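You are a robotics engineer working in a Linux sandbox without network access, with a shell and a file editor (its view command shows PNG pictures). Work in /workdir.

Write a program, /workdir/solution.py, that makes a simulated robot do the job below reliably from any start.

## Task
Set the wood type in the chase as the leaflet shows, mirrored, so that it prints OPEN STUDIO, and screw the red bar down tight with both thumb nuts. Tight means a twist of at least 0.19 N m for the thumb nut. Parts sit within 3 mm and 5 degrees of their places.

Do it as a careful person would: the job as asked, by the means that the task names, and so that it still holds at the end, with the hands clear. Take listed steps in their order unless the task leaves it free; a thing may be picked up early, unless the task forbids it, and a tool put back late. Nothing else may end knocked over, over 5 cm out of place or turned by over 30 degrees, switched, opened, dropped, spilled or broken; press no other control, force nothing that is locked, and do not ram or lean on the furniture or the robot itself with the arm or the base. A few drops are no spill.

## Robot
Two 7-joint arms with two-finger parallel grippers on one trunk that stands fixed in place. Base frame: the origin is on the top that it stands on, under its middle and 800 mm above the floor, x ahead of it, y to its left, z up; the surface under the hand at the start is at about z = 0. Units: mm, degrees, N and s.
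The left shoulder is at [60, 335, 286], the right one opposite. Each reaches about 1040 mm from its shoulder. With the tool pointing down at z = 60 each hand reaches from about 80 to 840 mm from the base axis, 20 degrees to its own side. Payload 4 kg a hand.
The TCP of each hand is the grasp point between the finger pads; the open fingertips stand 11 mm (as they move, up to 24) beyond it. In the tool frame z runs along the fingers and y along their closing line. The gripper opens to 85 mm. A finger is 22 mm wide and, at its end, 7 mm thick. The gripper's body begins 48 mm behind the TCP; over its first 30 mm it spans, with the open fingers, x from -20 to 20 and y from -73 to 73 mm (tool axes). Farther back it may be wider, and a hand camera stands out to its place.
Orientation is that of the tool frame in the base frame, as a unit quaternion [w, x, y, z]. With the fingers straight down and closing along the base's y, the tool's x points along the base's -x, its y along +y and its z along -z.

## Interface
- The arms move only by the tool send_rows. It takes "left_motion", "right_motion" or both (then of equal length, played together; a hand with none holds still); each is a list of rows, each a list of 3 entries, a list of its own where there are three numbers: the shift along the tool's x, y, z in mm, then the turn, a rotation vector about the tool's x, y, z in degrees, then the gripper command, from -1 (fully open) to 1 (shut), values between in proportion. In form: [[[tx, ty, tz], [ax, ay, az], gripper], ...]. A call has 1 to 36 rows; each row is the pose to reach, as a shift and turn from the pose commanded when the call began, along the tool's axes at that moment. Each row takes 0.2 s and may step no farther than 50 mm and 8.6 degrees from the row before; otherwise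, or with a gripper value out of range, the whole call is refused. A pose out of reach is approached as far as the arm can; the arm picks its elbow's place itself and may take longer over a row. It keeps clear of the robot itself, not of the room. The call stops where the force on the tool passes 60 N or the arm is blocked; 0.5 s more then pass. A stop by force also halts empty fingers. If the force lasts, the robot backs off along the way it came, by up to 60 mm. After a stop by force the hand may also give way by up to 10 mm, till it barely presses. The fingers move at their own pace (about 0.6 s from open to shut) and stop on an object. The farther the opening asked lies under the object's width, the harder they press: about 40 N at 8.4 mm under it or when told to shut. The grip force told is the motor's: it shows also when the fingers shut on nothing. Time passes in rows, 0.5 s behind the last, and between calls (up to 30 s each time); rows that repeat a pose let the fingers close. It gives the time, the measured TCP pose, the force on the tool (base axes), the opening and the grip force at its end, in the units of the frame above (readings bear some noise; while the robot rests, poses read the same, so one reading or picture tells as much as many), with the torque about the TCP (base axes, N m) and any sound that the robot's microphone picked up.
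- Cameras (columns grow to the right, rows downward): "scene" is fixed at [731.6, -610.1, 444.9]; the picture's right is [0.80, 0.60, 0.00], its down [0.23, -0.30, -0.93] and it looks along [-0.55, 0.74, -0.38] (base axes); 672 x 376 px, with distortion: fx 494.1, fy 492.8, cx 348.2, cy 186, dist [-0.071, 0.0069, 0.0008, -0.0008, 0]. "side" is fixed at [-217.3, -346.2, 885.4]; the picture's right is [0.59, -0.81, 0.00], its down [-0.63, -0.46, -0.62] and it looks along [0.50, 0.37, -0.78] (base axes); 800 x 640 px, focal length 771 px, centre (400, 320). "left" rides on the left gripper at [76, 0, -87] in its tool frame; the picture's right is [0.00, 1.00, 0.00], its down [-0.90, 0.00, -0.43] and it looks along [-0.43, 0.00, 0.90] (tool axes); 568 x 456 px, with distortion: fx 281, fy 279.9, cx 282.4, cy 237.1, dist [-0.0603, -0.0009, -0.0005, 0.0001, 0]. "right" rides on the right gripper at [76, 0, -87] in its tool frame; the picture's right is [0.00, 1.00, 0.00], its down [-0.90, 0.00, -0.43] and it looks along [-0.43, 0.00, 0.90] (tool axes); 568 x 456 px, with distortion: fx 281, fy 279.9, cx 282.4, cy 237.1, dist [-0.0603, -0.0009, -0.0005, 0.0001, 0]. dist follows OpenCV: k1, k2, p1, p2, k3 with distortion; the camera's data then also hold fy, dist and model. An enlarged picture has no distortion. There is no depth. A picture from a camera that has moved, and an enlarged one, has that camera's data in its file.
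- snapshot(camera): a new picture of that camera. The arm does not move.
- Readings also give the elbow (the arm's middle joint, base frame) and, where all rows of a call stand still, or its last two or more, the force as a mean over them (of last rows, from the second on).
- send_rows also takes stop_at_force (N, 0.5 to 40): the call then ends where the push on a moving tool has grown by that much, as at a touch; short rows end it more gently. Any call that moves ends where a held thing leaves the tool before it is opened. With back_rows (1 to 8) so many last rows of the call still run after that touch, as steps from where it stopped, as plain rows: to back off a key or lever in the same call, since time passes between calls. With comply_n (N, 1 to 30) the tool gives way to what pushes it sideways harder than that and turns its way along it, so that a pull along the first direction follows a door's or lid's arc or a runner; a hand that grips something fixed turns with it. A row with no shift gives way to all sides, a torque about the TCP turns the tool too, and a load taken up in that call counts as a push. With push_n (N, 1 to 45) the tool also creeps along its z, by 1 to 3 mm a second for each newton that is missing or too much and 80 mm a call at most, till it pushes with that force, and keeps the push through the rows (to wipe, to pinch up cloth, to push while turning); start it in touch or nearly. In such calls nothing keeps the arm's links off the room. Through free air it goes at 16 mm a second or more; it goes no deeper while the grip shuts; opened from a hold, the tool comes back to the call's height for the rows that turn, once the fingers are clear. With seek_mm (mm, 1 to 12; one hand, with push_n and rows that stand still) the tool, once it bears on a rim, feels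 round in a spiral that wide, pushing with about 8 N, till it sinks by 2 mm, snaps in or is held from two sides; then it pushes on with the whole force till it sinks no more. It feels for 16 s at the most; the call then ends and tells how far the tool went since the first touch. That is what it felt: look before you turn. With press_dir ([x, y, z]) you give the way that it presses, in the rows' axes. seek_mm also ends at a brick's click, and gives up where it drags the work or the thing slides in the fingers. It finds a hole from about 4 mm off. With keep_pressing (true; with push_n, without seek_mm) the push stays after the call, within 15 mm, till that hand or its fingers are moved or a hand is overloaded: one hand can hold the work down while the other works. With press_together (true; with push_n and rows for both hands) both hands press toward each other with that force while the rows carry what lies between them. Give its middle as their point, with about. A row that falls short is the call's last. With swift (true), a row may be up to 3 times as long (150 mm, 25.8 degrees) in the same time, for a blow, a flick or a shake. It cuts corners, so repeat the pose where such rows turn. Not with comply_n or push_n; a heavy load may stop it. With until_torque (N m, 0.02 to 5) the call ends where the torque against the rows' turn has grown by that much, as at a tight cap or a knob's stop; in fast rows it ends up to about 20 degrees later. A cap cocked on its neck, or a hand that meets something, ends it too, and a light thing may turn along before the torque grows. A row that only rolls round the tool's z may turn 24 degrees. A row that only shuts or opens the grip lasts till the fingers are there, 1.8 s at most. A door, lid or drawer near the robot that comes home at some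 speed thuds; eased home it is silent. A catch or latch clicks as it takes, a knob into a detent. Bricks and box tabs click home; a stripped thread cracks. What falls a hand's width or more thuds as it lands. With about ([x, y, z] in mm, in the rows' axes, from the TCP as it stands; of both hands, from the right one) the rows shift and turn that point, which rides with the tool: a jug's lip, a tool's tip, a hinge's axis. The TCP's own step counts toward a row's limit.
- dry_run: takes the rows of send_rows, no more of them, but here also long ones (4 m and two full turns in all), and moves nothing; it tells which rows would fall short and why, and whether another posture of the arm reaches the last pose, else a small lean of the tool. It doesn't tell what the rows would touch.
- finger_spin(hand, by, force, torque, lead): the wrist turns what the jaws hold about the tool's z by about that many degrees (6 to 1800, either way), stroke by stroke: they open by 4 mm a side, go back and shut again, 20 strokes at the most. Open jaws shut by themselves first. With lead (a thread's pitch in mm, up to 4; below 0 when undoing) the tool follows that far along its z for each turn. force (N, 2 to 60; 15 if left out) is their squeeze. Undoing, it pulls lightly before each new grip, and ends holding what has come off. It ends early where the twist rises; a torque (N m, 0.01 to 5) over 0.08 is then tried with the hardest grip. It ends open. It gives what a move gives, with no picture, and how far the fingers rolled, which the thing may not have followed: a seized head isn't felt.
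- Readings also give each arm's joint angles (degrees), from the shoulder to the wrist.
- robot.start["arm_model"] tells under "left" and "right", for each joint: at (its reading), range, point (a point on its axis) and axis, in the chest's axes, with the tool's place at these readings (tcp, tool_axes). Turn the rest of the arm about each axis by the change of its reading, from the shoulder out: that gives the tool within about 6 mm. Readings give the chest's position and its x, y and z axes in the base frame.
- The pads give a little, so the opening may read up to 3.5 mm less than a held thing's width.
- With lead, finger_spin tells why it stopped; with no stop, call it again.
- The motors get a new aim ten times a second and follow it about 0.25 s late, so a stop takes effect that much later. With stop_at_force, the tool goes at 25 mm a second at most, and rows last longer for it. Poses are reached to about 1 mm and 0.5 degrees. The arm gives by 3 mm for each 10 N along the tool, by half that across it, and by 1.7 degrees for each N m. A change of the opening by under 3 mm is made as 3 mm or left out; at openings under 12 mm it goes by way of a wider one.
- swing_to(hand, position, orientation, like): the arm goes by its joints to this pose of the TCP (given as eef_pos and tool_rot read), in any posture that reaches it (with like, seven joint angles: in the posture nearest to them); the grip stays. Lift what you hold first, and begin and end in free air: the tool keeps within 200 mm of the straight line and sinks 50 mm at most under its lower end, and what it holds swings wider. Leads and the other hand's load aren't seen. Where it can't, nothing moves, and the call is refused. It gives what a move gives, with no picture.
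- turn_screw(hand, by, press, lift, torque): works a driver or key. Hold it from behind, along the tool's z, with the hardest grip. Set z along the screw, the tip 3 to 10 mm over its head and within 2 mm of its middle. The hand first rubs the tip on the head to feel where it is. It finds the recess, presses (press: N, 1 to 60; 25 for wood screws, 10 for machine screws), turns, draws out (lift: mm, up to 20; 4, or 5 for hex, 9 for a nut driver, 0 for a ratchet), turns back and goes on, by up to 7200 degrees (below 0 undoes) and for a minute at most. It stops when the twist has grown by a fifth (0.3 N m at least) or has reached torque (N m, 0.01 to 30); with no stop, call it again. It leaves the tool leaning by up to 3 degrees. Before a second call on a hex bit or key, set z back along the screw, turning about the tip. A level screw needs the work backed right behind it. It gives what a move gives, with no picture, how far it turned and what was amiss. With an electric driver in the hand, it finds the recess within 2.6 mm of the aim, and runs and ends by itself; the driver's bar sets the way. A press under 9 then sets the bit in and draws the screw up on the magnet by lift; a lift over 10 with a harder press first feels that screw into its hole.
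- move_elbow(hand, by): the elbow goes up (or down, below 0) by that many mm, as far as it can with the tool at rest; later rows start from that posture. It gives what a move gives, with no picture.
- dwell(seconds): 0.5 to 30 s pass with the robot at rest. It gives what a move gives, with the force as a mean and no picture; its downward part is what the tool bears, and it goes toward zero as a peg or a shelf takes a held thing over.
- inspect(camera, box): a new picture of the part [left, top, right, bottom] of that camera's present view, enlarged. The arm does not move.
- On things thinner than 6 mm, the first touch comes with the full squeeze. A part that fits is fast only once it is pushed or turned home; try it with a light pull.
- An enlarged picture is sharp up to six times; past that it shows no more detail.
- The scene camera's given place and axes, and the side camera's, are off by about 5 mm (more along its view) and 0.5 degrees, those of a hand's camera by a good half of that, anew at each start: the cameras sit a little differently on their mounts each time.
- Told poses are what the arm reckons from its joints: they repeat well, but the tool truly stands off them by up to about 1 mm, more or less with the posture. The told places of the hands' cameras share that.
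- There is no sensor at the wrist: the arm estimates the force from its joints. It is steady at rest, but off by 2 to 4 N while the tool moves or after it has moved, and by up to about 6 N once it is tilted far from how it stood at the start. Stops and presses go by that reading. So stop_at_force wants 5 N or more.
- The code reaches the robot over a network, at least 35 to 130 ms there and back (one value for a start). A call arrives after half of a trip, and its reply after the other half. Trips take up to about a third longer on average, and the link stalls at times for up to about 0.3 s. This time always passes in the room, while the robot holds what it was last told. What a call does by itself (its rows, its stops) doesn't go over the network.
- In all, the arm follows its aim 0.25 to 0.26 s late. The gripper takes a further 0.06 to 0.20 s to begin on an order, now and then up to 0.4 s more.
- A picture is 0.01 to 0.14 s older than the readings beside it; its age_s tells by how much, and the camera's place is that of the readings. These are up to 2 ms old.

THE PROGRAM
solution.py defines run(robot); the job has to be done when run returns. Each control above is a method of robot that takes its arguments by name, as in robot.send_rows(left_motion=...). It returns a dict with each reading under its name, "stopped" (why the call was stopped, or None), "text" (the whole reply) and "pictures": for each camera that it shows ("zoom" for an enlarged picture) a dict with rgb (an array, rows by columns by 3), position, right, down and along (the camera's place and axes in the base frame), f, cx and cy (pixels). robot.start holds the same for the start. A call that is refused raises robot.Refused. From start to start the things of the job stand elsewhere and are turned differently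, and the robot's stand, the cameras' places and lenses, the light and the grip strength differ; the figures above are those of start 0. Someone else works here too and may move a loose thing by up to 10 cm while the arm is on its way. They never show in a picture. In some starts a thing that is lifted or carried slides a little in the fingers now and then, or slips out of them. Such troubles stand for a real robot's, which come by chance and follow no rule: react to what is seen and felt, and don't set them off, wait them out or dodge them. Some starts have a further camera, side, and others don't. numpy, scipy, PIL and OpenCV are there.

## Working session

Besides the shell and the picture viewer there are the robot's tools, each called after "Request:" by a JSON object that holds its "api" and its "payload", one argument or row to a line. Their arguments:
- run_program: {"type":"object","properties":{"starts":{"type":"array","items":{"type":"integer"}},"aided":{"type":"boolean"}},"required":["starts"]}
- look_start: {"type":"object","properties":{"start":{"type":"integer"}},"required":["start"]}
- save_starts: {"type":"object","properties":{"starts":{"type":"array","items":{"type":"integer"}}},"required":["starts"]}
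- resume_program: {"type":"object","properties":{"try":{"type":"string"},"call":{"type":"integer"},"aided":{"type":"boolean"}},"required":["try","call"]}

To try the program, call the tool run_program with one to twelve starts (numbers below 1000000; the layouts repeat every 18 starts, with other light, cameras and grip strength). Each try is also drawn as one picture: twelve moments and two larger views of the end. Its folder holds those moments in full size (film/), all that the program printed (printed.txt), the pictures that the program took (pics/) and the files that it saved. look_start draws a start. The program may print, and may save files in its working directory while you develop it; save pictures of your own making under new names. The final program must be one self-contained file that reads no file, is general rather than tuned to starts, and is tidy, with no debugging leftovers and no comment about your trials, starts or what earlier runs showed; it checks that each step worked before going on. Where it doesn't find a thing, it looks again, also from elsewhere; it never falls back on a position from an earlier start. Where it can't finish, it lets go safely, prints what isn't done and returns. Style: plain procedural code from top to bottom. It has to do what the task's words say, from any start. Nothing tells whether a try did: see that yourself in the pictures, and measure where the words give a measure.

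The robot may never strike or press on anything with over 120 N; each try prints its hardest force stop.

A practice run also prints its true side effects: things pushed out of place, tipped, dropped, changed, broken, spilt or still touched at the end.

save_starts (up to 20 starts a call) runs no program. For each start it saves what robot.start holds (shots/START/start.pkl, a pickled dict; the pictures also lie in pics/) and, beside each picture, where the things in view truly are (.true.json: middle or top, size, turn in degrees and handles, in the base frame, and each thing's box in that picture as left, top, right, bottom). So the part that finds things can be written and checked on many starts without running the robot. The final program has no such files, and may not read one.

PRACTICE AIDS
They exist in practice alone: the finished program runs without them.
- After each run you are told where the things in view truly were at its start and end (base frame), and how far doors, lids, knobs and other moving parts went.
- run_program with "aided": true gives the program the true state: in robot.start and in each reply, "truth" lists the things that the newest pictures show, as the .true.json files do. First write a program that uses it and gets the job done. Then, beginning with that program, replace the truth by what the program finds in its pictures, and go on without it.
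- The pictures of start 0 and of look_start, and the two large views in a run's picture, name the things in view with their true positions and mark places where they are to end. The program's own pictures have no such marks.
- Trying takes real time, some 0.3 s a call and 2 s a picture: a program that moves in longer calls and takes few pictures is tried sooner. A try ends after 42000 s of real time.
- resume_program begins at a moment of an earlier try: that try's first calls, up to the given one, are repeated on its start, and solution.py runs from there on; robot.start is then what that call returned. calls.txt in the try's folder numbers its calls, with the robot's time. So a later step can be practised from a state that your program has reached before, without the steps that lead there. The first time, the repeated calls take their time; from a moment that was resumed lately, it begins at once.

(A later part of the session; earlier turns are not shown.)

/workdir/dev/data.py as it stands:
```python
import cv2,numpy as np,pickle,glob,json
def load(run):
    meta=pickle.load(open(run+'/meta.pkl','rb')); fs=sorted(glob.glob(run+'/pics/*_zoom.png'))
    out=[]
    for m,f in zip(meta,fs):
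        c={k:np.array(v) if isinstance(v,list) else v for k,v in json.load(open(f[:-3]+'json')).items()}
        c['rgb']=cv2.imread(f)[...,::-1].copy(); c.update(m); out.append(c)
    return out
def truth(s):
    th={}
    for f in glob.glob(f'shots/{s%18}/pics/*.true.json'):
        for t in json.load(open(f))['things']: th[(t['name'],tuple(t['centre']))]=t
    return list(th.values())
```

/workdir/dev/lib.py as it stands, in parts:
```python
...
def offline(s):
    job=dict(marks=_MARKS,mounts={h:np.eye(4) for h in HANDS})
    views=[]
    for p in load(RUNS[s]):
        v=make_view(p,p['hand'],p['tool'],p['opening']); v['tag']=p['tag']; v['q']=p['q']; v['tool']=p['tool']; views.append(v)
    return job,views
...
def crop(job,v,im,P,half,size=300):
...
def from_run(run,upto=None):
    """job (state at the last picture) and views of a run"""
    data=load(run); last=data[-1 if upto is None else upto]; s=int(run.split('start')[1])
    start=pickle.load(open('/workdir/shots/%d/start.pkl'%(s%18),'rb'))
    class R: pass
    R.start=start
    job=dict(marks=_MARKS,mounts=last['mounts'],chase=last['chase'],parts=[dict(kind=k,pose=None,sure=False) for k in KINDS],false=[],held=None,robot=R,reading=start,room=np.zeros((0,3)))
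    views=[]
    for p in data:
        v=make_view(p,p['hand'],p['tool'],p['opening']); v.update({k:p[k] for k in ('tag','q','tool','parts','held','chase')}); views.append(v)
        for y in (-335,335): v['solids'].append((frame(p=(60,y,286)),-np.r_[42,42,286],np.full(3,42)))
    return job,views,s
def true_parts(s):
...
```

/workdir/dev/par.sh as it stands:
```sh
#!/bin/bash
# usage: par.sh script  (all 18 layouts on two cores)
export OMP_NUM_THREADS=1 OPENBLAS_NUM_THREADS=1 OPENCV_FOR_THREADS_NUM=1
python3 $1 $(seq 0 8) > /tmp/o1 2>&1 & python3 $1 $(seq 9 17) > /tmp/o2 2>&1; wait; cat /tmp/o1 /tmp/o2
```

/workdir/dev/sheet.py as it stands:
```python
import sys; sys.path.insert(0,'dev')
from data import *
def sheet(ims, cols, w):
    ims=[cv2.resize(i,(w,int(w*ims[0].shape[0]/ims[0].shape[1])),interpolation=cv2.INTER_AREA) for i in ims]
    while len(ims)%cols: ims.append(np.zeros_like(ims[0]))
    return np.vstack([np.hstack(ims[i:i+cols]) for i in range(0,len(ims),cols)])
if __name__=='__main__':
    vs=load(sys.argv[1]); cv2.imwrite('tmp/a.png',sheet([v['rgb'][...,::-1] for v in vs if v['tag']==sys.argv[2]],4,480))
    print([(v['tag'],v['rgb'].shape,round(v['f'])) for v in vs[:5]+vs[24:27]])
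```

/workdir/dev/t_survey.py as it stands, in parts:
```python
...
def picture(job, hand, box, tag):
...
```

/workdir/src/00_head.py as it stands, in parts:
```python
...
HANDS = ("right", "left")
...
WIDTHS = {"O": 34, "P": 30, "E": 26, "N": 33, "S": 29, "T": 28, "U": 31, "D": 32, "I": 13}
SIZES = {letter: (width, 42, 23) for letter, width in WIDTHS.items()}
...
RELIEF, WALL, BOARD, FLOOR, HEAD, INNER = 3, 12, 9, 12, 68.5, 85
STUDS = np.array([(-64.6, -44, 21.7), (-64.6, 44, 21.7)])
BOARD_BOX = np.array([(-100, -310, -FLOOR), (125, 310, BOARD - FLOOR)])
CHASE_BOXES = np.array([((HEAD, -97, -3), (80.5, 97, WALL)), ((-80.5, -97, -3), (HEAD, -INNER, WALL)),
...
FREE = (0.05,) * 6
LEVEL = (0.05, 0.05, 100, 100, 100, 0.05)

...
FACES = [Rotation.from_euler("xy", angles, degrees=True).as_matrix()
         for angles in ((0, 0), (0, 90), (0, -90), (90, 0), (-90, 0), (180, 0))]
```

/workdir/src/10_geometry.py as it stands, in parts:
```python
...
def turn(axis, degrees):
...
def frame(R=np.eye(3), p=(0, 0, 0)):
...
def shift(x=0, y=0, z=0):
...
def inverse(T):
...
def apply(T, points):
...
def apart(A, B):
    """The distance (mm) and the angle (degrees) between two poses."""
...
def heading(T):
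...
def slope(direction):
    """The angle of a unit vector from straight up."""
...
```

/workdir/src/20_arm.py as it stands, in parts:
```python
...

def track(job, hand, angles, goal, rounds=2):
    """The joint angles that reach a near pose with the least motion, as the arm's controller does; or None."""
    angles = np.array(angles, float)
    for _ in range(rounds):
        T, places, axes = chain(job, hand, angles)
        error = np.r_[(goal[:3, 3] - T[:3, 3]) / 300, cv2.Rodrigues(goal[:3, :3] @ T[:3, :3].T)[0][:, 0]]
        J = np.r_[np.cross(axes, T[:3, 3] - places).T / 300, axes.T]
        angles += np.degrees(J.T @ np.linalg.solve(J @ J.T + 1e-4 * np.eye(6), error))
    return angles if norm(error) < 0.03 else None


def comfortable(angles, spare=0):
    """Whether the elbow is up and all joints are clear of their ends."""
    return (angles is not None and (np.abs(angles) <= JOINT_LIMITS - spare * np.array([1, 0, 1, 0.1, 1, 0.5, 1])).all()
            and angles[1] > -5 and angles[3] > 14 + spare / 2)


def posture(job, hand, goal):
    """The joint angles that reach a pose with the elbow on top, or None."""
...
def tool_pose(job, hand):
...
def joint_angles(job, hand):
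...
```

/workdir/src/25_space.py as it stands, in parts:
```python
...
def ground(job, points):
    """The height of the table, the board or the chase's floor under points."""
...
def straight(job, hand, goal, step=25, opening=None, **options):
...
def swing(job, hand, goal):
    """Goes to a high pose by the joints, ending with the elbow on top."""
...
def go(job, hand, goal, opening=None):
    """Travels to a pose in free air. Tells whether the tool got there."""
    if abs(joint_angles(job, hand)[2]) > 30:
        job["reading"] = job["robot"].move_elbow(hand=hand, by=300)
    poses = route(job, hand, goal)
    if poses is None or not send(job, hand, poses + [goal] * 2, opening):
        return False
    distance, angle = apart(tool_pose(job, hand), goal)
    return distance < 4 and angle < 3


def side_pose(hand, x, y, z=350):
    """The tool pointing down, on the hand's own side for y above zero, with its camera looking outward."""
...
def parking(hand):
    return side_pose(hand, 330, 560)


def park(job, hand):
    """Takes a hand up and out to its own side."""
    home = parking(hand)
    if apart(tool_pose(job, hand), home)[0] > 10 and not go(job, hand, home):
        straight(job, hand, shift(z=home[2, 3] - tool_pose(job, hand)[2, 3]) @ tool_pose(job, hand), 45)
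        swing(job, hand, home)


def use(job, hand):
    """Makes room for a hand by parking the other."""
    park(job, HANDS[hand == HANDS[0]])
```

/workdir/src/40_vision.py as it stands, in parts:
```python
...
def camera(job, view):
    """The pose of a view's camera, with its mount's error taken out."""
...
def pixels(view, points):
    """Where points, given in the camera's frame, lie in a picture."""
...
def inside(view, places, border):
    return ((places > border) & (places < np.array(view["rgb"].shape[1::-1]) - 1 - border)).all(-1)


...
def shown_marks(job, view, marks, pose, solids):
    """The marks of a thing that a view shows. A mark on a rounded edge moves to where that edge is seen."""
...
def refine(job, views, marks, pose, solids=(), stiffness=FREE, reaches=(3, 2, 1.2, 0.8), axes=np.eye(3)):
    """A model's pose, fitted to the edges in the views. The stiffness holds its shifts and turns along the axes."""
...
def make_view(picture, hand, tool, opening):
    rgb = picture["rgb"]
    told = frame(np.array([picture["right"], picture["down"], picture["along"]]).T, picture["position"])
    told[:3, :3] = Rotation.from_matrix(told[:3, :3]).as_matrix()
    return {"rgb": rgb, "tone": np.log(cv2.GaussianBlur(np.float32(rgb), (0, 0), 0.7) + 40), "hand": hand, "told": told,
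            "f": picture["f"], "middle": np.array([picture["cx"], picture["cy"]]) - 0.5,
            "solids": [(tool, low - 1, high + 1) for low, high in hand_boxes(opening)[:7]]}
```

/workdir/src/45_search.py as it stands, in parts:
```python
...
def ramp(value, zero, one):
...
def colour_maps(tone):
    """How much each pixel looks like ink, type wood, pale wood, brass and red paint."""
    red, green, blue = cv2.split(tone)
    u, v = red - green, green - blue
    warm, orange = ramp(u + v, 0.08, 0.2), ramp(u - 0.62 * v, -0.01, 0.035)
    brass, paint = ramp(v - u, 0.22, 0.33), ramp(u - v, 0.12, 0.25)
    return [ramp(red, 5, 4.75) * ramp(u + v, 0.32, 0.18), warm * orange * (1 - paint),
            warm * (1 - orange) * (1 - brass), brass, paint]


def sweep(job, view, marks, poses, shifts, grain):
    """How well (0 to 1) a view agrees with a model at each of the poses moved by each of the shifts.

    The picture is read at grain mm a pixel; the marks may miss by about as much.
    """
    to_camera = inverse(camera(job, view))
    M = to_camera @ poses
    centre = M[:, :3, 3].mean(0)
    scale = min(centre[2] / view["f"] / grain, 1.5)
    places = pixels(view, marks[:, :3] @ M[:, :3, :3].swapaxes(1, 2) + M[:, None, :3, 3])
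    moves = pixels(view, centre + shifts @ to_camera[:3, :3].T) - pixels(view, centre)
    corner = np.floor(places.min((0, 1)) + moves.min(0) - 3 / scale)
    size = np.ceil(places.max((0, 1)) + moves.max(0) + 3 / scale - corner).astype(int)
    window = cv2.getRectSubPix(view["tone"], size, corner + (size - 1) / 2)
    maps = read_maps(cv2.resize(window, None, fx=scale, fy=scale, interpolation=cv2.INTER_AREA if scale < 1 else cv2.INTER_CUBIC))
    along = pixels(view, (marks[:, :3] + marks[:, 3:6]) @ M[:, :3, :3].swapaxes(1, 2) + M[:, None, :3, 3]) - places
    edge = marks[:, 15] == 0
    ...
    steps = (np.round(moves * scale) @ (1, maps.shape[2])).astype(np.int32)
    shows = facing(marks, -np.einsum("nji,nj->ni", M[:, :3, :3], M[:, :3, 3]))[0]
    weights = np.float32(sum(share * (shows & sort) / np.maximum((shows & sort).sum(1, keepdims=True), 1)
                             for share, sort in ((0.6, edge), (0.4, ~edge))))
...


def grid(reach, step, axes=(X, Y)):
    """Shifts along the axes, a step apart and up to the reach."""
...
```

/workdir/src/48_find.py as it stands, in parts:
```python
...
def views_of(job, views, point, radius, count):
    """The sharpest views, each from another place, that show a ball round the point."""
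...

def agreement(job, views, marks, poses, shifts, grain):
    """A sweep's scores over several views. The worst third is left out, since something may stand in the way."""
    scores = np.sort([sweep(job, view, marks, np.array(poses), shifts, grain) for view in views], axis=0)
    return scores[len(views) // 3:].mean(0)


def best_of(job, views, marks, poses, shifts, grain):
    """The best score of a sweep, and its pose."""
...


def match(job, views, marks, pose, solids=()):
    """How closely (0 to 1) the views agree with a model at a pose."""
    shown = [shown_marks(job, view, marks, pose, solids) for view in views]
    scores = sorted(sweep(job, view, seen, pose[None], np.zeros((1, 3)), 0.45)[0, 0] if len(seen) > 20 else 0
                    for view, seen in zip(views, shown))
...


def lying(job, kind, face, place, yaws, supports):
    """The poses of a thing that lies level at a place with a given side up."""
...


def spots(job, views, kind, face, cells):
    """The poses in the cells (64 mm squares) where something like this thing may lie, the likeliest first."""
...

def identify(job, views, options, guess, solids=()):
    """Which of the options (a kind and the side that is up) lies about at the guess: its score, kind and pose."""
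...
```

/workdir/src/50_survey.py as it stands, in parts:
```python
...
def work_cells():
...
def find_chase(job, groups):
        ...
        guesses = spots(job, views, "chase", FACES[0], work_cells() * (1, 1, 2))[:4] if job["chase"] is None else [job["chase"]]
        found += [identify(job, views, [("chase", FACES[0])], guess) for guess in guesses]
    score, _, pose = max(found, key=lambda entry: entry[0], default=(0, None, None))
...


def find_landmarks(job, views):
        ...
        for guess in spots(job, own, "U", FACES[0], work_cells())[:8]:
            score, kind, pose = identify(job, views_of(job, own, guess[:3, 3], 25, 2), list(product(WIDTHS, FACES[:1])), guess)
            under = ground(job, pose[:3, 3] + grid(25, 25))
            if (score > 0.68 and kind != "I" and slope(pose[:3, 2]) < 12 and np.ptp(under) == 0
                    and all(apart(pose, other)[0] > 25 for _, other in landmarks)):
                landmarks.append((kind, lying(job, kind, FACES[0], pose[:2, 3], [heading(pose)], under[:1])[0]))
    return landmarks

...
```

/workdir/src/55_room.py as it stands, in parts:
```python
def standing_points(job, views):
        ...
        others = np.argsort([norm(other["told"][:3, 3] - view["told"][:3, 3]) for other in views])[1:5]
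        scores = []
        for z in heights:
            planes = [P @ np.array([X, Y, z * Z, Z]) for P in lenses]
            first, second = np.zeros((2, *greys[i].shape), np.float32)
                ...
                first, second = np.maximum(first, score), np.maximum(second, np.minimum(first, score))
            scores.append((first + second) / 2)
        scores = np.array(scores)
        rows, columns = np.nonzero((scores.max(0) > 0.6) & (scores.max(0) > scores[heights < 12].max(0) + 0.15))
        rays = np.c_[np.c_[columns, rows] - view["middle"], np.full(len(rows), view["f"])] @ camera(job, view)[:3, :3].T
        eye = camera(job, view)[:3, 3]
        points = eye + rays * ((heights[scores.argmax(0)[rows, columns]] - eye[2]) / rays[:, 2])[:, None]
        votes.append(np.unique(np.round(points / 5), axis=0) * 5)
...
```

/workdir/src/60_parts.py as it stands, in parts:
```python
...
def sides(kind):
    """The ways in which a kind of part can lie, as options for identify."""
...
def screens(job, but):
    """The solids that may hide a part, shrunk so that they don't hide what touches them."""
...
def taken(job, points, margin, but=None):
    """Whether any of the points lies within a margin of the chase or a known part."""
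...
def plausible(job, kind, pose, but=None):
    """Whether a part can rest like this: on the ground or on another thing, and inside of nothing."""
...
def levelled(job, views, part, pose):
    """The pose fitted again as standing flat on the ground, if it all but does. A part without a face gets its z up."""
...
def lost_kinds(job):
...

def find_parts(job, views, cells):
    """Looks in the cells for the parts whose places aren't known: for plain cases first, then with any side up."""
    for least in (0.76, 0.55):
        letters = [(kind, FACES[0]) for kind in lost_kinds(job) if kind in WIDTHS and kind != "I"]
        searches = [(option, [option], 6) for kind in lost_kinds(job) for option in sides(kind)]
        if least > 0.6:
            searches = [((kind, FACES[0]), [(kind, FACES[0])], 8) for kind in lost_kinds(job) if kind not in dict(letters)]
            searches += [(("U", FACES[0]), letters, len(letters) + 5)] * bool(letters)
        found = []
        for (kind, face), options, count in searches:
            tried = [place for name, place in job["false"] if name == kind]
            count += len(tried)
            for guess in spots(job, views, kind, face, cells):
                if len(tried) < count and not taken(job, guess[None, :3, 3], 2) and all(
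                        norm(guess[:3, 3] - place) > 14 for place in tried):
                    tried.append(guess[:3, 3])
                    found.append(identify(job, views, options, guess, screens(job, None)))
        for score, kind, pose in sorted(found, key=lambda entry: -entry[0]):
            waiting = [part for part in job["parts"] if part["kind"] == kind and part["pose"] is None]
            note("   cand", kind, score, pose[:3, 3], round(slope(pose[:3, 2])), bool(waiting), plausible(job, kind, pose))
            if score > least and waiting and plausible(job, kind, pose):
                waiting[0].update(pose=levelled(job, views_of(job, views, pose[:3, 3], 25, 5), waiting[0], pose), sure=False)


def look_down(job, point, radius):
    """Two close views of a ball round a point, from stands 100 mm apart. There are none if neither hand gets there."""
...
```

```bash
cd /workdir && python3 - <<'E'
def sub(f,a,b):
    s=open(f).read(); assert a in s,(f,a); open(f,'w').write(s.replace(a,b))
sub('src/20_arm.py','def track(job, hand, angles, goal, rounds=2):','def track(job, hand, angles, goal, rounds=3):')
sub('src/20_arm.py','and angles[1] > -5 and','and angles[1] > -12 and')
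sub('src/55_room.py','''        scores = []
        for z in heights:
''','''        best, flat, height = np.zeros((3, *greys[i].shape), np.float32)
        for z in heights:
''')
sub('src/55_room.py','''            scores.append((first + second) / 2)
        scores = np.array(scores)
        rows, columns = np.nonzero((scores.max(0) > 0.6) & (scores.max(0) > scores[heights < 12].max(0) + 0.15))
''','''            score = (first + second) / 2
            height[score > best] = z
            best = np.maximum(best, score)
            flat = best if z < FLOOR else flat
        rows, columns = np.nonzero((best > 0.6) & (best > flat + 0.15))
''')
sub('src/55_room.py','heights[scores.argmax(0)[rows, columns]]','height[rows, columns]')
sub('src/40_vision.py','view["rgb"].shape','view["tone"].shape')
sub('src/40_vision.py','''    rgb = picture["rgb"]
''','')
sub('src/40_vision.py','''{"rgb": rgb, "tone": np.log(cv2.GaussianBlur(np.float32(rgb), (0, 0), 0.7) + 40),''','''{"tone": np.log(cv2.GaussianBlur(np.float32(picture["rgb"]), (0, 0), 0.7) + 40),''')
sub('dev/lib.py',"v.update({k:p[k] for k in ('tag',","v.update({k:p[k] for k in ('rgb','tag',")
sub('dev/lib.py',"v['tag']=p['tag'];","v['rgb']=p['rgb']; v['tag']=p['tag'];")
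sub('src/25_space.py','return side_pose(hand, 330, 560)','return side_pose(hand, 420, 570, 300)')
sub('src/25_space.py','''    if abs(joint_angles(job, hand)[2]) > 30:
        job''','''    if abs(joint_angles(job, hand)[2]) > 30 and joint_angles(job, hand)[1] > 15:
        job''')
s=open('src/25_space.py').read(); i=s.index('def park(job')
s=s[:i]+'''def park(job, hand):
    """Takes a hand up and out to its own side, and leaves its arm with the elbow on top."""
    home = parking(hand)
    if apart(tool_pose(job, hand), home)[0] > 10 and not go(job, hand, home):
        straight(job, hand, shift(z=max(home[2, 3] - tool_pose(job, hand)[2, 3], 0)) @ tool_pose(job, hand), 45)
    if apart(tool_pose(job, hand), home)[0] > 10 or not comfortable(joint_angles(job, hand), 35):
        swing(job, hand, home)


def use(job, hand):
    """Gets ready to work with a hand: parks the other, and this one too if its arm is badly bent."""
    park(job, HANDS[hand == HANDS[0]])
    if not comfortable(joint_angles(job, hand)):
        park(job, hand)
'''
open('src/25_space.py','w').write(s)
sub('src/45_search.py','''            warm * (1 - orange) * (1 - brass), brass, paint]''','''            ramp(u + v, 0.02, 0.12) * ramp(u - 0.62 * v, 0.06, 0.02) * (1 - brass), brass, paint]''')
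E
python3 /tmp/t5.py; python3 - <<'E'
exec(open('/workdir/dev/lib.py').read())
job,views,s=from_run('runs/016_start24')
for h in HANDS: print(posture(job,h,parking(h)))
E
```

```text
import 92 MB 1
load 279 MB 1
chase 321 MB 6
room 321 MB 16
land 321 MB 21
[[[-175.0, 175.0], [-126.0, 126.0], [-175.0, 175.0], [2.0, 145.0], [-175.0, 175.0], [-117.0, 117.0], [-175.0, 175.0]]]
[ 320.72  320.33  115.05  -68.88 -166.23    0.2 ]
[ 59.22  62.27 -25.31  41.06  22.52  80.04  57.52] 30
[ 55.75  57.12 -25.71  51.63  22.06  75.25  55.3 ] 30
[ 52.49  52.63 -26.03  60.29  21.52  71.46  53.77] 30
[ 49.3   48.54 -26.33  67.74  20.9   68.32  52.79] 30
[ 46.08  44.72 -26.62  74.3   20.18  65.67  52.31] 30
[ 42.75  41.08 -26.92  80.17  19.38  63.43  52.3 ] 30
[ 39.28  37.59 -27.23  85.44  18.46  61.55  52.77] 30
[ 35.62  34.22 -27.53  90.18  17.43  59.99  53.74] 30
[ 31.74  30.96 -27.82  94.43  16.28  58.76  55.25] 30
[ 27.62  27.79 -28.06  98.21  14.99  57.83  57.3 ] 30
[ 23.27  24.73 -28.19 101.52  13.58  57.22  59.94] 30
[ 18.69  21.78 -28.17 104.35  12.06  56.91  63.16] 30
[ 13.96  18.98 -27.92 106.71  10.47  56.9   66.96] 30
[  9.14  16.36 -27.35 108.58   8.87  57.18  71.26] 30
[  4.34  14.   -26.42 109.95   7.33  57.74  75.96] 30
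[ -0.35  11.96 -25.1  110.8    5.94  58.53  80.92] 30
[ -4.84  10.31 -23.42 111.13   4.76  59.53  85.98] 30
[ -9.09   9.1  -21.45 110.93   3.83  60.68  90.98] 30
[-13.08   8.37 -19.29 110.2    3.15  61.95  95.81] 30
[-16.82   8.13 -17.05 108.96   2.69  63.32 100.36] 30
[-20.3    8.35 -14.82 107.2    2.38  64.76 104.59] 30
[-23.56   9.02 -12.67 104.94   2.18  66.28 108.47] 30
[-26.61  10.1  -10.65 102.19   2.02  67.9  112.  ] 30
[-29.46  11.55  -8.79  98.96   1.89  69.63 115.16] 30
[-32.12  13.34  -7.1   95.26   1.73  71.5  117.97] 30
[-34.61  15.44  -5.58  91.08   1.55  73.55 120.44] 30
[-36.95  17.84  -4.21  86.4    1.33  75.8  122.59] 30
[-33.74  17.68   0.23  86.53  -0.07  75.79 123.95]
[-33.7   17.71   0.2   86.47  -0.06  75.81 123.93]
```

```bash
cd /workdir && cat > /tmp/sub.py <<'E'
def sub(f,a,b):
    s=open(f).read(); assert a in s,(f,a); open(f,'w').write(s.replace(a,b))
def cut(f,a,b,new):
    s=open(f).read(); i=s.index(a); j=s.index(b,i) if b else len(s); open(f,'w').write(s[:i]+new+s[j:])
E
cp /tmp/sub.py dev/sub.py; python3 - <<'E'
exec(open('dev/sub.py').read())
cut('src/48_find.py','def identify(',None,'''def roughly(job, views, options, guess):
    """The level poses about the guess that suit the options (a kind and the side that is up), the best first."""
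    sectors, shifts = [np.arange(a, a + 90, 10) for a in range(0, 360, 90)], grid(9, 3)
    if SIZES[options[0][0]][0] > 100:
        yaw = np.degrees(np.arctan2(guess[1, 0], guess[0, 0]))
        sectors, shifts = [yaw + a + np.arange(-8, 9, 2) for a in (0, 180)], grid(18, 3)
    found = []
    for (kind, face), yaws in product(options, sectors):
        support = guess[2, 3] + (job["marks"][kind][:, :3] @ face[2]).min()
        poses = lying(job, kind, face, guess[:2, 3], yaws, np.maximum(support + np.array([-4.5, 4.5]), 0))
        found.append((*best_of(job, views[:3], job["marks"][kind][:200], poses, shifts, 1.5), kind))
    return [(kind, pose) for _, pose, kind in sorted(found, key=lambda entry: -entry[0])]


def identify(job, views, options, guess, solids=(), leaning=False):
    """Fits of the options to what lies about at the guess, each as a score, a kind and a pose, the best first."""
    radius = norm(SIZES[options[0][0]][:2]) / 2
    views = views_of(job, views, guess[:3, 3], min(radius, 40), 5)
    found = []
    for kind, rough in roughly(job, views, options, guess)[:6] if views else []:
        marks = job["marks"][kind]
        for tilts in [grid(0, 1)] + leaning * [grid(52, 13) if kind == "nut" else grid(30, 15)]:
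            pose, free = rough, len(tilts) > 1
            for leans, yaw, grain in ((tilts, 10, 1.5), (grid(5 * free, 5), 4, 0.9)):
                poses = [frame(turn(lean + k * yaw * Z, min(25 / radius, 1)) @ pose[:3, :3], pose[:3, 3])
                         for lean in leans for k in (-1, 0, 1)]
                pose = best_of(job, views[:4], marks[:200], poses, grid(4 * grain, 2 * grain, np.eye(3)), grain)[1]
            pose = refine(job, views, marks, pose, solids, FREE if free else FLAT, (2, 1.5, 1, 0.8))
            found.append((match(job, views, marks, pose, solids) - 0.01 * free, kind, pose))
    return sorted(found, key=lambda entry: -entry[0])
''')
sub('src/00_head.py','LEVEL = (','FLAT = (0.05, 0.05, 0.05, 100, 100, 0.05)\nLEVEL = (')
sub('src/50_survey.py','found += [identify(job, views, [("chase", FACES[0])], guess) for guess in guesses]','found += [fit for guess in guesses for fit in identify(job, views, [("chase", FACES[0])], guess)]')
sub('src/50_survey.py','''            score, kind, pose = identify(job, views_of(job, own, guess[:3, 3], 25, 2), list(product(WIDTHS, FACES[:1])), guess)
            under = ground(job, pose[:3, 3] + grid(25, 25))
            if (score > 0.68 and kind != "I" and slope(pose[:3, 2]) < 12 and np.ptp(under) == 0
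                    and all(apart(pose, other)[0] > 25 for _, other in landmarks)):
                landmarks.append((kind, lying(job, kind, FACES[0], pose[:2, 3], [heading(pose)], under[:1])[0]))
''','''            seeing = views_of(job, own, guess[:3, 3], 25, 2)
            for score, kind, pose in identify(job, seeing, list(product(WIDTHS, FACES[:1])), guess)[:1]:
                under = ground(job, pose[:3, 3] + grid(25, 25))
                new = all(apart(pose, other)[0] > 25 for _, other in landmarks)
                if score > 0.68 and kind != "I" and np.ptp(under) == 0 and new:
                    landmarks.append((kind, lying(job, kind, FACES[0], pose[:2, 3], [heading(pose)], under[:1])[0]))
''')
cut('src/60_parts.py','def find_parts(','def look_down','''def find_parts(job, views, cells):
    """Looks in the cells for the parts whose places aren't known: first for those that lie face up, then for all."""
    for least in (0.68, 0.6):
        letters = [(kind, FACES[0]) for kind in lost_kinds(job) if kind in WIDTHS and kind != "I"]
        searches = [(option, [option], 5) for kind in lost_kinds(job) for option in sides(kind)]
        if least > 0.6:
            searches = [((kind, FACES[0]), [(kind, FACES[0])], 8) for kind in lost_kinds(job) if kind not in dict(letters)]
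            searches += [(("U", FACES[0]), letters, len(letters) + 6)] * bool(letters)
        found = []
        for (kind, face), options, count in searches:
            tried = []
            for guess in spots(job, views, kind, face, cells):
                if len(tried) < count and not taken(job, guess[None, :3, 3], 2) and all(apart(guess, T)[0] > 14 for T in tried):
                    tried.append(guess)
                    found += identify(job, views, options, guess, screens(job, None), leaning=True)
        for score, kind, pose in sorted(found, key=lambda entry: -entry[0]):
            waiting = [part for part in job["parts"] if part["kind"] == kind and part["pose"] is None]
            refuted = any(kind == name and apart(pose, other)[0] < 15 for name, other in job["false"])
            if score > least and waiting and not refuted and plausible(job, kind, pose):
                waiting[0].update(pose=levelled(job, views_of(job, views, pose[:3, 3], 25, 5), waiting[0], pose), sure=False)
                note("   found", kind, score, pose[:3, 3], round(slope(pose[:3, 2])))


''')
E
cat > /tmp/t6.py <<'E'
exec(open('/workdir/dev/lib.py').read())
R=sorted(glob.glob('runs/01[4-7]_start*/room.pkl'))+['runs/014_start7/room.pkl']
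R={int(r.split('start')[1].split('/')[0])%18:r[:-9] for r in R}
LOG=[]
def note(*a): LOG.append(a)
for n in map(int,sys.argv[1:]):
    if n not in R: continue
    job,views,s=from_run(R[n]); LOG.clear()
    t=time.time(); find_parts(job,[v for v in views if v['tag']!='close'],work_cells()); T=true_parts(s); out=[]
    for (_,k,sc,p,sl) in LOG:
        kk,c,y=min(T,key=lambda x:norm(x[1]-p)+5*(x[0]!=k)); e=norm(c-p)
        out.append('%s %.2f'%(k[:3],sc)+(' <%d'%sl if sl>4 else '')+(' !!%s %.0f'%(kk,e) if e>3 or kk!=k else ''))
    print(s,'%ds'%(time.time()-t),'|'.join(out),'LOST' if lost_kinds(job) else '',*lost_kinds(job))
    pickle.dump(job['parts'],open(f'tmp/inv{n}.pkl','wb'))
E
./dev/par.sh /tmp/t6.py
```

```text
18 62s str 0.93|bar 0.92|spa 0.86|spa 0.86|D 0.85|N 0.85|P 0.85|nut 0.84 <5|T 0.83|S 0.80|O 0.79|E 0.78|nut 0.77 <11|O 0.71 <22|I 0.80 <90|U 0.66 <90 !!I 13 
19 51s bar 0.91|P 0.88|spa 0.88|U 0.85|D 0.83|O 0.83|I 0.83|N 0.82|S 0.81|O 0.80|spa 0.80 <15|nut 0.78 <8|nut 0.78|E 0.76 !!E 5|T 0.75|str 0.71 <90 
21 26s str 0.92|bar 0.91|spa 0.88|P 0.86|S 0.86|U 0.85|D 0.83 <13|N 0.83|spa 0.81|nut 0.81|I 0.80|O 0.80|O 0.77|T 0.75|nut 0.70 <7|E 0.68 <21 
23 42s bar 0.90|str 0.89|spa 0.87|N 0.84|nut 0.83 <5|S 0.81|E 0.81|nut 0.80 <6|D 0.80|spa 0.80 <23|O 0.79|O 0.79|I 0.79|U 0.78|T 0.76|P 0.61 <84 !!P 4 
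24 31s bar 0.90|I 0.86|U 0.84|spa 0.82 <36|spa 0.82 <16|N 0.81|nut 0.81|O 0.81|E 0.81|P 0.80|O 0.80|D 0.79|S 0.76 <15|nut 0.75|T 0.72|str 0.74 <86 
7 41s bar 0.92|O 0.85|str 0.84 <6|O 0.84|U 0.84|E 0.81|T 0.79|spa 0.79|D 0.77|S 0.77 <14|I 0.76|nut 0.76 <5|N 0.72|P 0.70|spa 0.71 <67|nut 0.71 <43 
26 33s bar 0.90|str 0.88 <5|spa 0.85|N 0.85|U 0.85 <17|P 0.84|I 0.83|S 0.80 <24|D 0.80|O 0.78|spa 0.77 <30 !!spacer 4|O 0.77|nut 0.75 <41|T 0.73 <23|E 0.72|nut 0.78 <101 !!U 303 
27 26s bar 0.95|str 0.92|P 0.88|N 0.88|S 0.87|O 0.87|E 0.87|O 0.86|T 0.86|D 0.86|I 0.85|spa 0.85 <17|spa 0.84|U 0.82|nut 0.81|nut 0.75 <14 
28 31s bar 0.89|U 0.88|P 0.84|E 0.84|spa 0.84|spa 0.84 <21|T 0.82|str 0.81|O 0.81|D 0.81|S 0.81|I 0.80|O 0.80|N 0.77|nut 0.72 <53|nut 0.70 <90 !!N 312 
29 26s str 0.91|bar 0.86|P 0.85|O 0.83|spa 0.83|E 0.82|O 0.82|N 0.81|D 0.80|I 0.80 !!I 5|T 0.79|spa 0.76 <29 !!spacer 4|nut 0.75 <8|S 0.74 <12|nut 0.73 <6|U 0.70 <10 !!U 4 
30 33s bar 0.92|spa 0.88|P 0.87|U 0.86|str 0.85|S 0.85|N 0.85|spa 0.83|O 0.82|D 0.82|T 0.82|I 0.80|E 0.80|nut 0.79|O 0.79|nut 0.67 <90 !!spacer 311 
31 25s spa 0.87|bar 0.87|str 0.87|E 0.84|T 0.84|nut 0.84|spa 0.83|U 0.83|N 0.83|O 0.83|S 0.82|I 0.81|P 0.81 <20|D 0.80|nut 0.79|O 0.79 
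```

```bash
cd /workdir
cp /tmp/t6.py dev/t_inv.py; cat > /tmp/t7.py <<'E'
exec(open('/workdir/dev/lib.py').read())
ims=[]
for run,k,near in (('015_start18','U',(400,-75)),('016_start23','P',(458,-207)),('016_start19','strip',(385,100)),('016_start24','strip',(435,50)),('016_start26','nut',(374,426)),('016_start28','nut',(345,445)),('016_start30','nut',(357,355))):
    job,views,s=from_run('runs/'+run); views=[v for v in views if v['tag']!='close']
    k,c,y=min([x for x in true_parts(s) if x[0]==k],key=lambda x:norm(x[1][:2]-near))
    pose=frame(turn(Z,y),c-.4*Z); vs=views_of(job,views,c,min(norm(SIZES[k][:2])/2,40),5); m=job['marks'][k]
    pose=refine(job,vs,m,pose,stiffness=LEVEL)
    g=spots(job,views,'U' if k in WIDTHS else k,FACES[0],work_cells()); r=[i for i,p in enumerate(g) if norm(p[:2,3]-c[:2])<20][:3]
    print(run,k,'rank',r,[(g[i][:2,3]-c[:2]) for i in r],'match',[round(float(match(job,[v],m,pose)),2) for v in vs])
    for v in vs:
        sh=shown_marks(job,v,m,pose,())
        print('   e %.2f c %.2f'%tuple(sweep(job,v,x,pose[None],np.zeros((1,3)),.45)[0,0]/w for x,w in((sh[sh[:,15]==0],.6),(sh[sh[:,15]>0],.4))),end='')
    print()
    if r: print('   ',[(round(float(a),2),b,p[:3,3]-c,round(slope(p[:3,2]))) for a,b,p in identify(job,views,[(k,FACES[0])],g[r[0]],leaning=True)[:2]])
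    for v in (vs+vs)[:4]: ims.append(crop(job,v,v['rgb'][...,::-1].copy(),c,40 if k!='strip' else 100,170))
ims=[np.vstack(ims[i:i+4]) for i in range(0,len(ims),4)]
cv2.imwrite('/tmp/a.png',np.hstack(ims))
E
python3 /tmp/t7.py
```

```text
015_start18 U rank [1] [array([ 0., -1.])] match [0.87, 0.89, 0.84, 0.84, 0.73]
   e 0.78 c 0.99   e 0.83 c 0.98   e 0.75 c 0.95   e 0.75 c 0.99   e 0.66 c 0.82
    [(0.86, 'U', array([-0.3 , -0.92, -0.46]), 0), (0.85, 'U', array([-0.29, -0.89, -0.55]), 1)]
016_start23 P rank [9] [array([6., 3.])] match [0.77, 0.79, 0.82, 0.71, 0.74]
   e 0.63 c 0.98   e 0.68 c 0.96   e 0.80 c 0.84   e 0.62 c 0.83   e 0.71 c 0.80
    [(0.8, 'P', array([ 0.37, -0.33,  0.21]), 0), (0.8, 'P', array([ 0.4 , -0.28,  0.6 ]), 1)]
016_start19 strip rank [8] [array([-1., -4.])] match [0.86, 0.9, 0.79, 0.9, 0.89]
   e 0.77 c 1.00   e 0.84 c 0.97   e 0.65 c 1.00   e 0.83 c 1.00   e 0.84 c 0.97
    [(0.91, 'strip', array([-0.42, -0.32,  0.33]), 0), (0.9, 'strip', array([-0.36, -0.4 , -0.04]), 0)]
016_start24 strip rank [8, 30] [array([ 5., -2.]), array([ 5., -2.])] match [0.84, 0.79, 0.91, 0.62, 0.86]
   e 0.77 c 0.97   e 0.66 c 1.00   e 0.85 c 1.00   e 0.37 c 0.99   e 0.79 c 0.96
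    [(0.89, 'strip', array([ 0.57, -0.04,  1.32]), 2), (0.89, 'strip', array([ 0.56, -0.06,  1.34]), 2)]
016_start26 nut rank [0, 7] [array([ 2., -1.]), array([-2., -1.])] match [0.87, 0.78, 0.41, 0.42, 0.4]
   e 0.80 c 0.99   e 0.69 c 0.92   e 0.69 c 0.00   e 0.70 c 0.00   e 0.66 c 0.00
    [(0.63, 'nut', array([0.37, 1.06, 0.02]), 0), (0.63, 'nut', array([ 0.38,  1.06, -0.02]), 0)]
016_start28 nut rank [0] [array([-1., -1.])] match [0.82, 0.76, 0.43, 0.58, 0.4]
   e 0.72 c 0.97   e 0.68 c 0.89   e 0.71 c 0.01   e 0.67 c 0.46   e 0.66 c 0.00
    [(0.67, 'nut', array([ 0.75,  0.29, -0.22]), 5), (0.67, 'nut', array([ 0.75,  0.28, -0.21]), 5)]
016_start30 nut rank [1] [array([-1.,  1.])] match [0.67, 0.71, 0.48, 0.54, 0.4]
   e 0.77 c 0.54   e 0.79 c 0.62   e 0.80 c 0.01   e 0.71 c 0.30   e 0.66 c 0.00
    [(0.63, 'nut', array([0.31, 0.1 , 1.16]), 0), (0.63, 'nut', array([0.32, 0.09, 1.15]), 0)]
```

View /tmp/a.png

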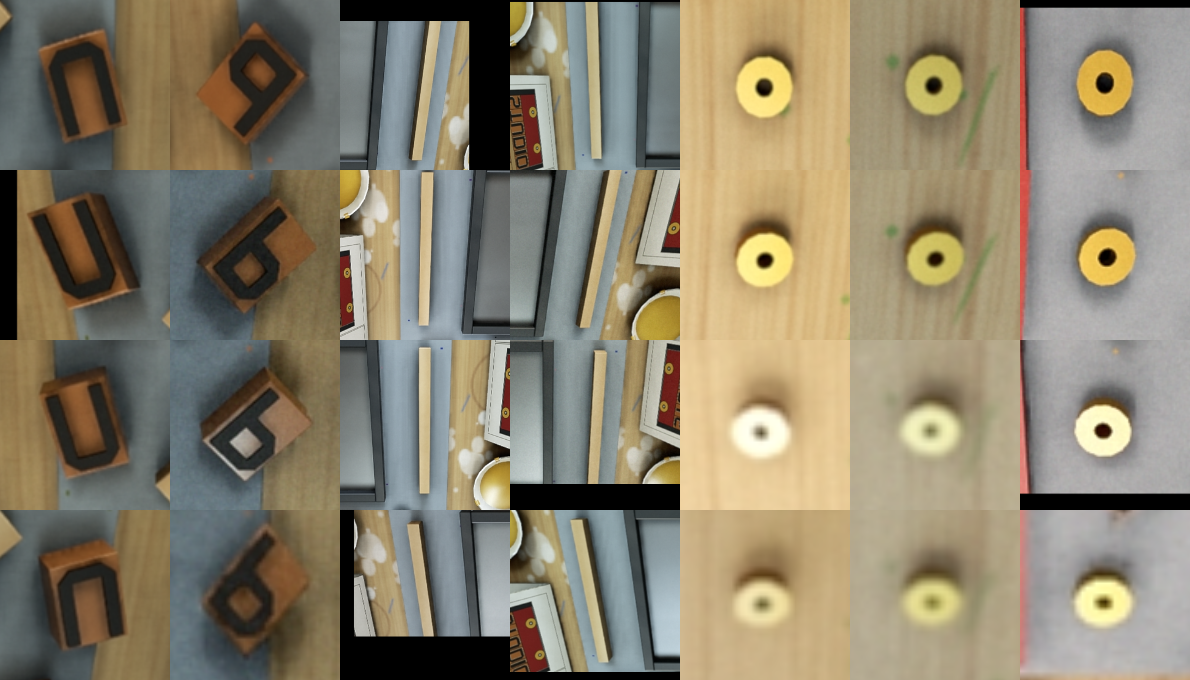

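```bash
cd /workdir && cat > /tmp/t8.py <<'E'
exec(open('/workdir/dev/lib.py').read())
ims=[]
for run in ('015_start18','016_start23','016_start26'):
    job,views,s=from_run('runs/'+run); views=[v for v in views if v['tag']!='close']
    xs,ys=np.meshgrid(np.arange(200,-160,-1.),np.arange(360,-360,-1.),indexing='ij'); P=apply(job['chase'],np.stack([xs,ys,0*xs-3],-1))
    acc=np.zeros(P.shape[:2]+(3,)); w=np.zeros(P.shape[:2])
    for v in views:
        if v['tag']!='tile': continue
        u=np.float32(pixels(v,apply(inverse(camera(job,v)),P))); m=inside(v,u,3); acc+=cv2.remap(v['rgb'],u,None,cv2.INTER_LINEAR)*m[...,None]; w+=m
    im=np.uint8(acc/np.maximum(w,1)[...,None])[...,::-1].copy(); ims.append(im)
    res=[]
    for name,a,b,d in (('x+',(160,-300),(160,300),0),('x-',(-115,-300),(-115,300),0),('y+',(-100,320),(140,320),1),('y-',(-100,-320),(140,-320),1)):
        g=np.log(np.float32(im)+40); t=g[...,2]-g[...,0]
        prof=np.median(t[:,60:660],1) if d==0 else np.median(t[60:300],0); co=xs[:,0] if d==0 else ys[0]
        r=np.abs(np.diff(prof))*(np.abs(co[1:]-a[d])<40); k=r.argmax(); res.append((name,round(float((r[k-2:k+3]*(co[k-2:k+3]-.5)).sum()/r[k-2:k+3].sum()),1)))
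    print(run,res)
cv2.imwrite('/tmp/a.png',np.vstack(ims))
E
python3 /tmp/t8.py
```

```text
015_start18 [('x+', 160.7), ('x-', -99.4), ('y+', 310.1), ('y-', -310.4)]
016_start23 [('x+', 123.7), ('x-', -99.9), ('y+', 310.1), ('y-', -310.5)]
016_start26 [('x+', 124.3), ('x-', -99.6), ('y+', 310.4), ('y-', -309.8)]
```

View /tmp/a.png

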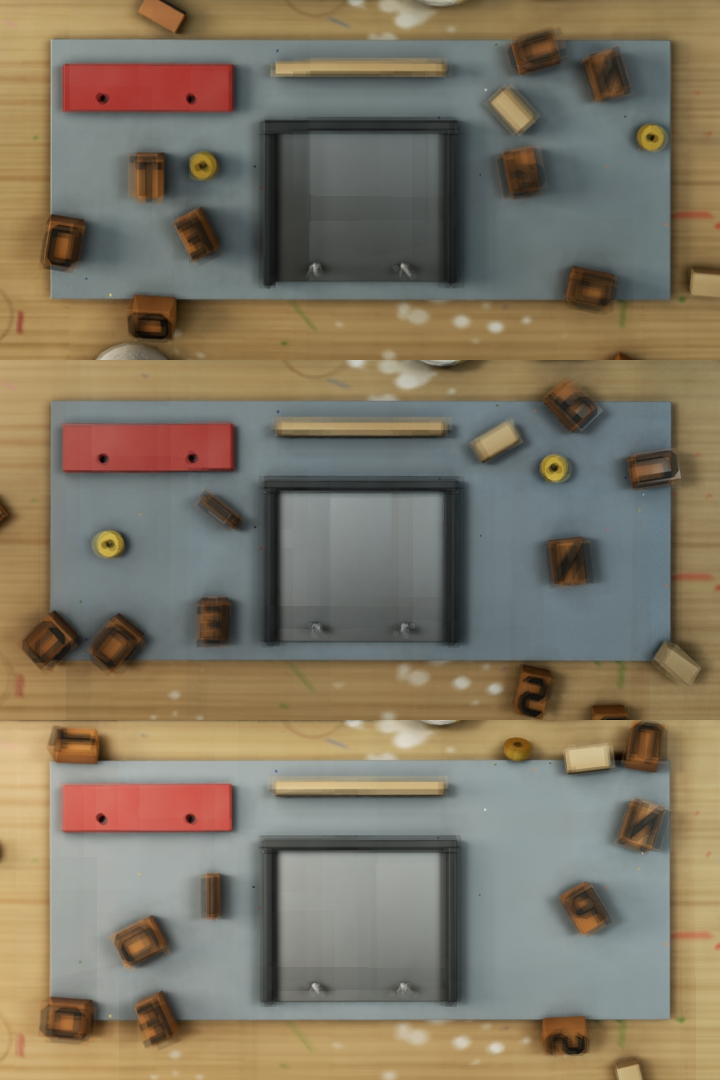

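```bash
cd /workdir && python3 - <<'E'
exec(open('dev/sub.py').read())
sub('src/00_head.py','(125, 310,','(160, 310,')
sub('src/45_search.py','''"""How well (0 to 1) a view agrees with a model at each of the poses moved by each of the shifts.
''','''"""How well (0 to 1) a view's edges and its colours agree with a model at each pose moved by each shift.
''')
cut('src/45_search.py','    weights = np.float32(sum(share','def grid(','''    sorts = shows[:, None] & np.array([edge, ~edge])
    weights = np.float32(sorts / np.maximum(sorts.sum(2, keepdims=True), 1))
    scores = [weight[:, seen] @ maps.take(start[seen, None] + steps) for weight, seen, start in zip(weights, shows, first)]
    return np.stack(scores, 1)


def pooled(sweeps):
    """One score from the sweeps of several views. The worst are left out, for glare and for what stands in the way."""
    edges, colours = np.sort(sweeps, axis=0).swapaxes(0, 1)
    return 0.6 * edges[len(edges) // 3:].mean(0) + 0.4 * colours[(len(edges) * 2) // 3:].mean(0)


''')
cut('src/48_find.py','def agreement(','def best_of','''def agreement(job, views, marks, poses, shifts, grain):
    return pooled([sweep(job, view, marks, np.array(poses), shifts, grain) for view in views])


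''')
cut('src/48_find.py','    scores = sorted(sweep(','def lying','''    return pooled([sweep(job, view, seen, pose[None], np.zeros((1, 3)), 0.45)[:, 0, 0] if len(seen) > 20 else (0, 0)
                   for view, seen in zip(views, shown)])


''')
sub('src/60_parts.py','[(kind, FACES[0])], 8) for','[(kind, FACES[0])], 8 + 14 * (kind in ("spacer", "strip")))\n                        for')
sub('src/60_parts.py','for least in (0.68, 0.6):','for least in (0.7, 0.6):')
E
./dev/par.sh dev/t_inv.py
```

```text
18 68s str 0.93|bar 0.92|nut 0.89 <5|U 0.86|D 0.86|spa 0.86|spa 0.86|T 0.86|N 0.85|P 0.85|O 0.85|S 0.84|E 0.83|nut 0.81 <10|I 0.84 <90|O 0.76 <22 
19 31s str 0.91|bar 0.91|P 0.89|spa 0.88|O 0.87|I 0.86|D 0.86|O 0.85|U 0.85|S 0.85|E 0.83 !!E 4|N 0.83|nut 0.82|nut 0.81 <8|spa 0.81 <15|T 0.76 
21 48s str 0.92|bar 0.91|spa 0.88|P 0.86|S 0.86|U 0.85|O 0.85|N 0.85|O 0.85|D 0.84 <13|I 0.82|spa 0.82|nut 0.81|T 0.77|nut 0.77 <7|E 0.78 <22 
23 30s bar 0.91|str 0.90|nut 0.88|spa 0.87|nut 0.87 <5|D 0.87|O 0.85|N 0.84|S 0.84|O 0.83|E 0.82|P 0.81|U 0.80|T 0.80|spa 0.80 <23|I 0.77 
24 30s bar 0.90|str 0.90 <5|I 0.87|U 0.86|nut 0.86|O 0.85|O 0.84|N 0.83|E 0.83|spa 0.82 <36|D 0.82|nut 0.82 <12|P 0.82|spa 0.81 <16|S 0.78 <15|T 0.75 
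7 29s bar 0.92|O 0.88|O 0.87|nut 0.86 <6|U 0.85|str 0.85 <6|spa 0.82|E 0.82|I 0.82|T 0.82|D 0.81|S 0.79 <14|spa 0.79|N 0.77|P 0.76|nut 0.74 <44 
26 30s bar 0.90|spa 0.88|str 0.88 <5|N 0.86|spa 0.85|I 0.85|D 0.85|P 0.85|U 0.84 <18|O 0.84|S 0.82 <24|O 0.82|nut 0.82|E 0.79|nut 0.77 <42|T 0.74 <23 
27 31s bar 0.95|O 0.90|str 0.89|O 0.89|S 0.88|P 0.88|N 0.88|D 0.88|E 0.87|T 0.87|nut 0.86|I 0.85|spa 0.85 <17|U 0.84|spa 0.84|nut 0.76 
28 31s bar 0.90|U 0.89|str 0.86|P 0.86|T 0.85|E 0.85|N 0.85|D 0.84|spa 0.84|spa 0.84 <21|O 0.84|S 0.84|I 0.83|O 0.83|nut 0.82 <6|nut 0.73 <53 
29 32s str 0.91|spa 0.87|bar 0.87|P 0.86|O 0.85|U 0.84|O 0.84|I 0.83 !!I 5|spa 0.83|N 0.82|nut 0.82 <7|D 0.81|T 0.81|E 0.80|nut 0.79 <8|S 0.76 <12 
30 31s bar 0.92|str 0.89|U 0.89|spa 0.89|P 0.88|O 0.87|N 0.86|S 0.86|D 0.86|O 0.86|nut 0.85|T 0.85|E 0.85|spa 0.84|I 0.84|nut 0.72 
31 30s nut 0.89|bar 0.88|str 0.88|spa 0.87|T 0.86|nut 0.86 <6|O 0.85|E 0.85|I 0.85|O 0.85|N 0.84|U 0.83|spa 0.83|S 0.83|D 0.82|P 0.82 <20 
```

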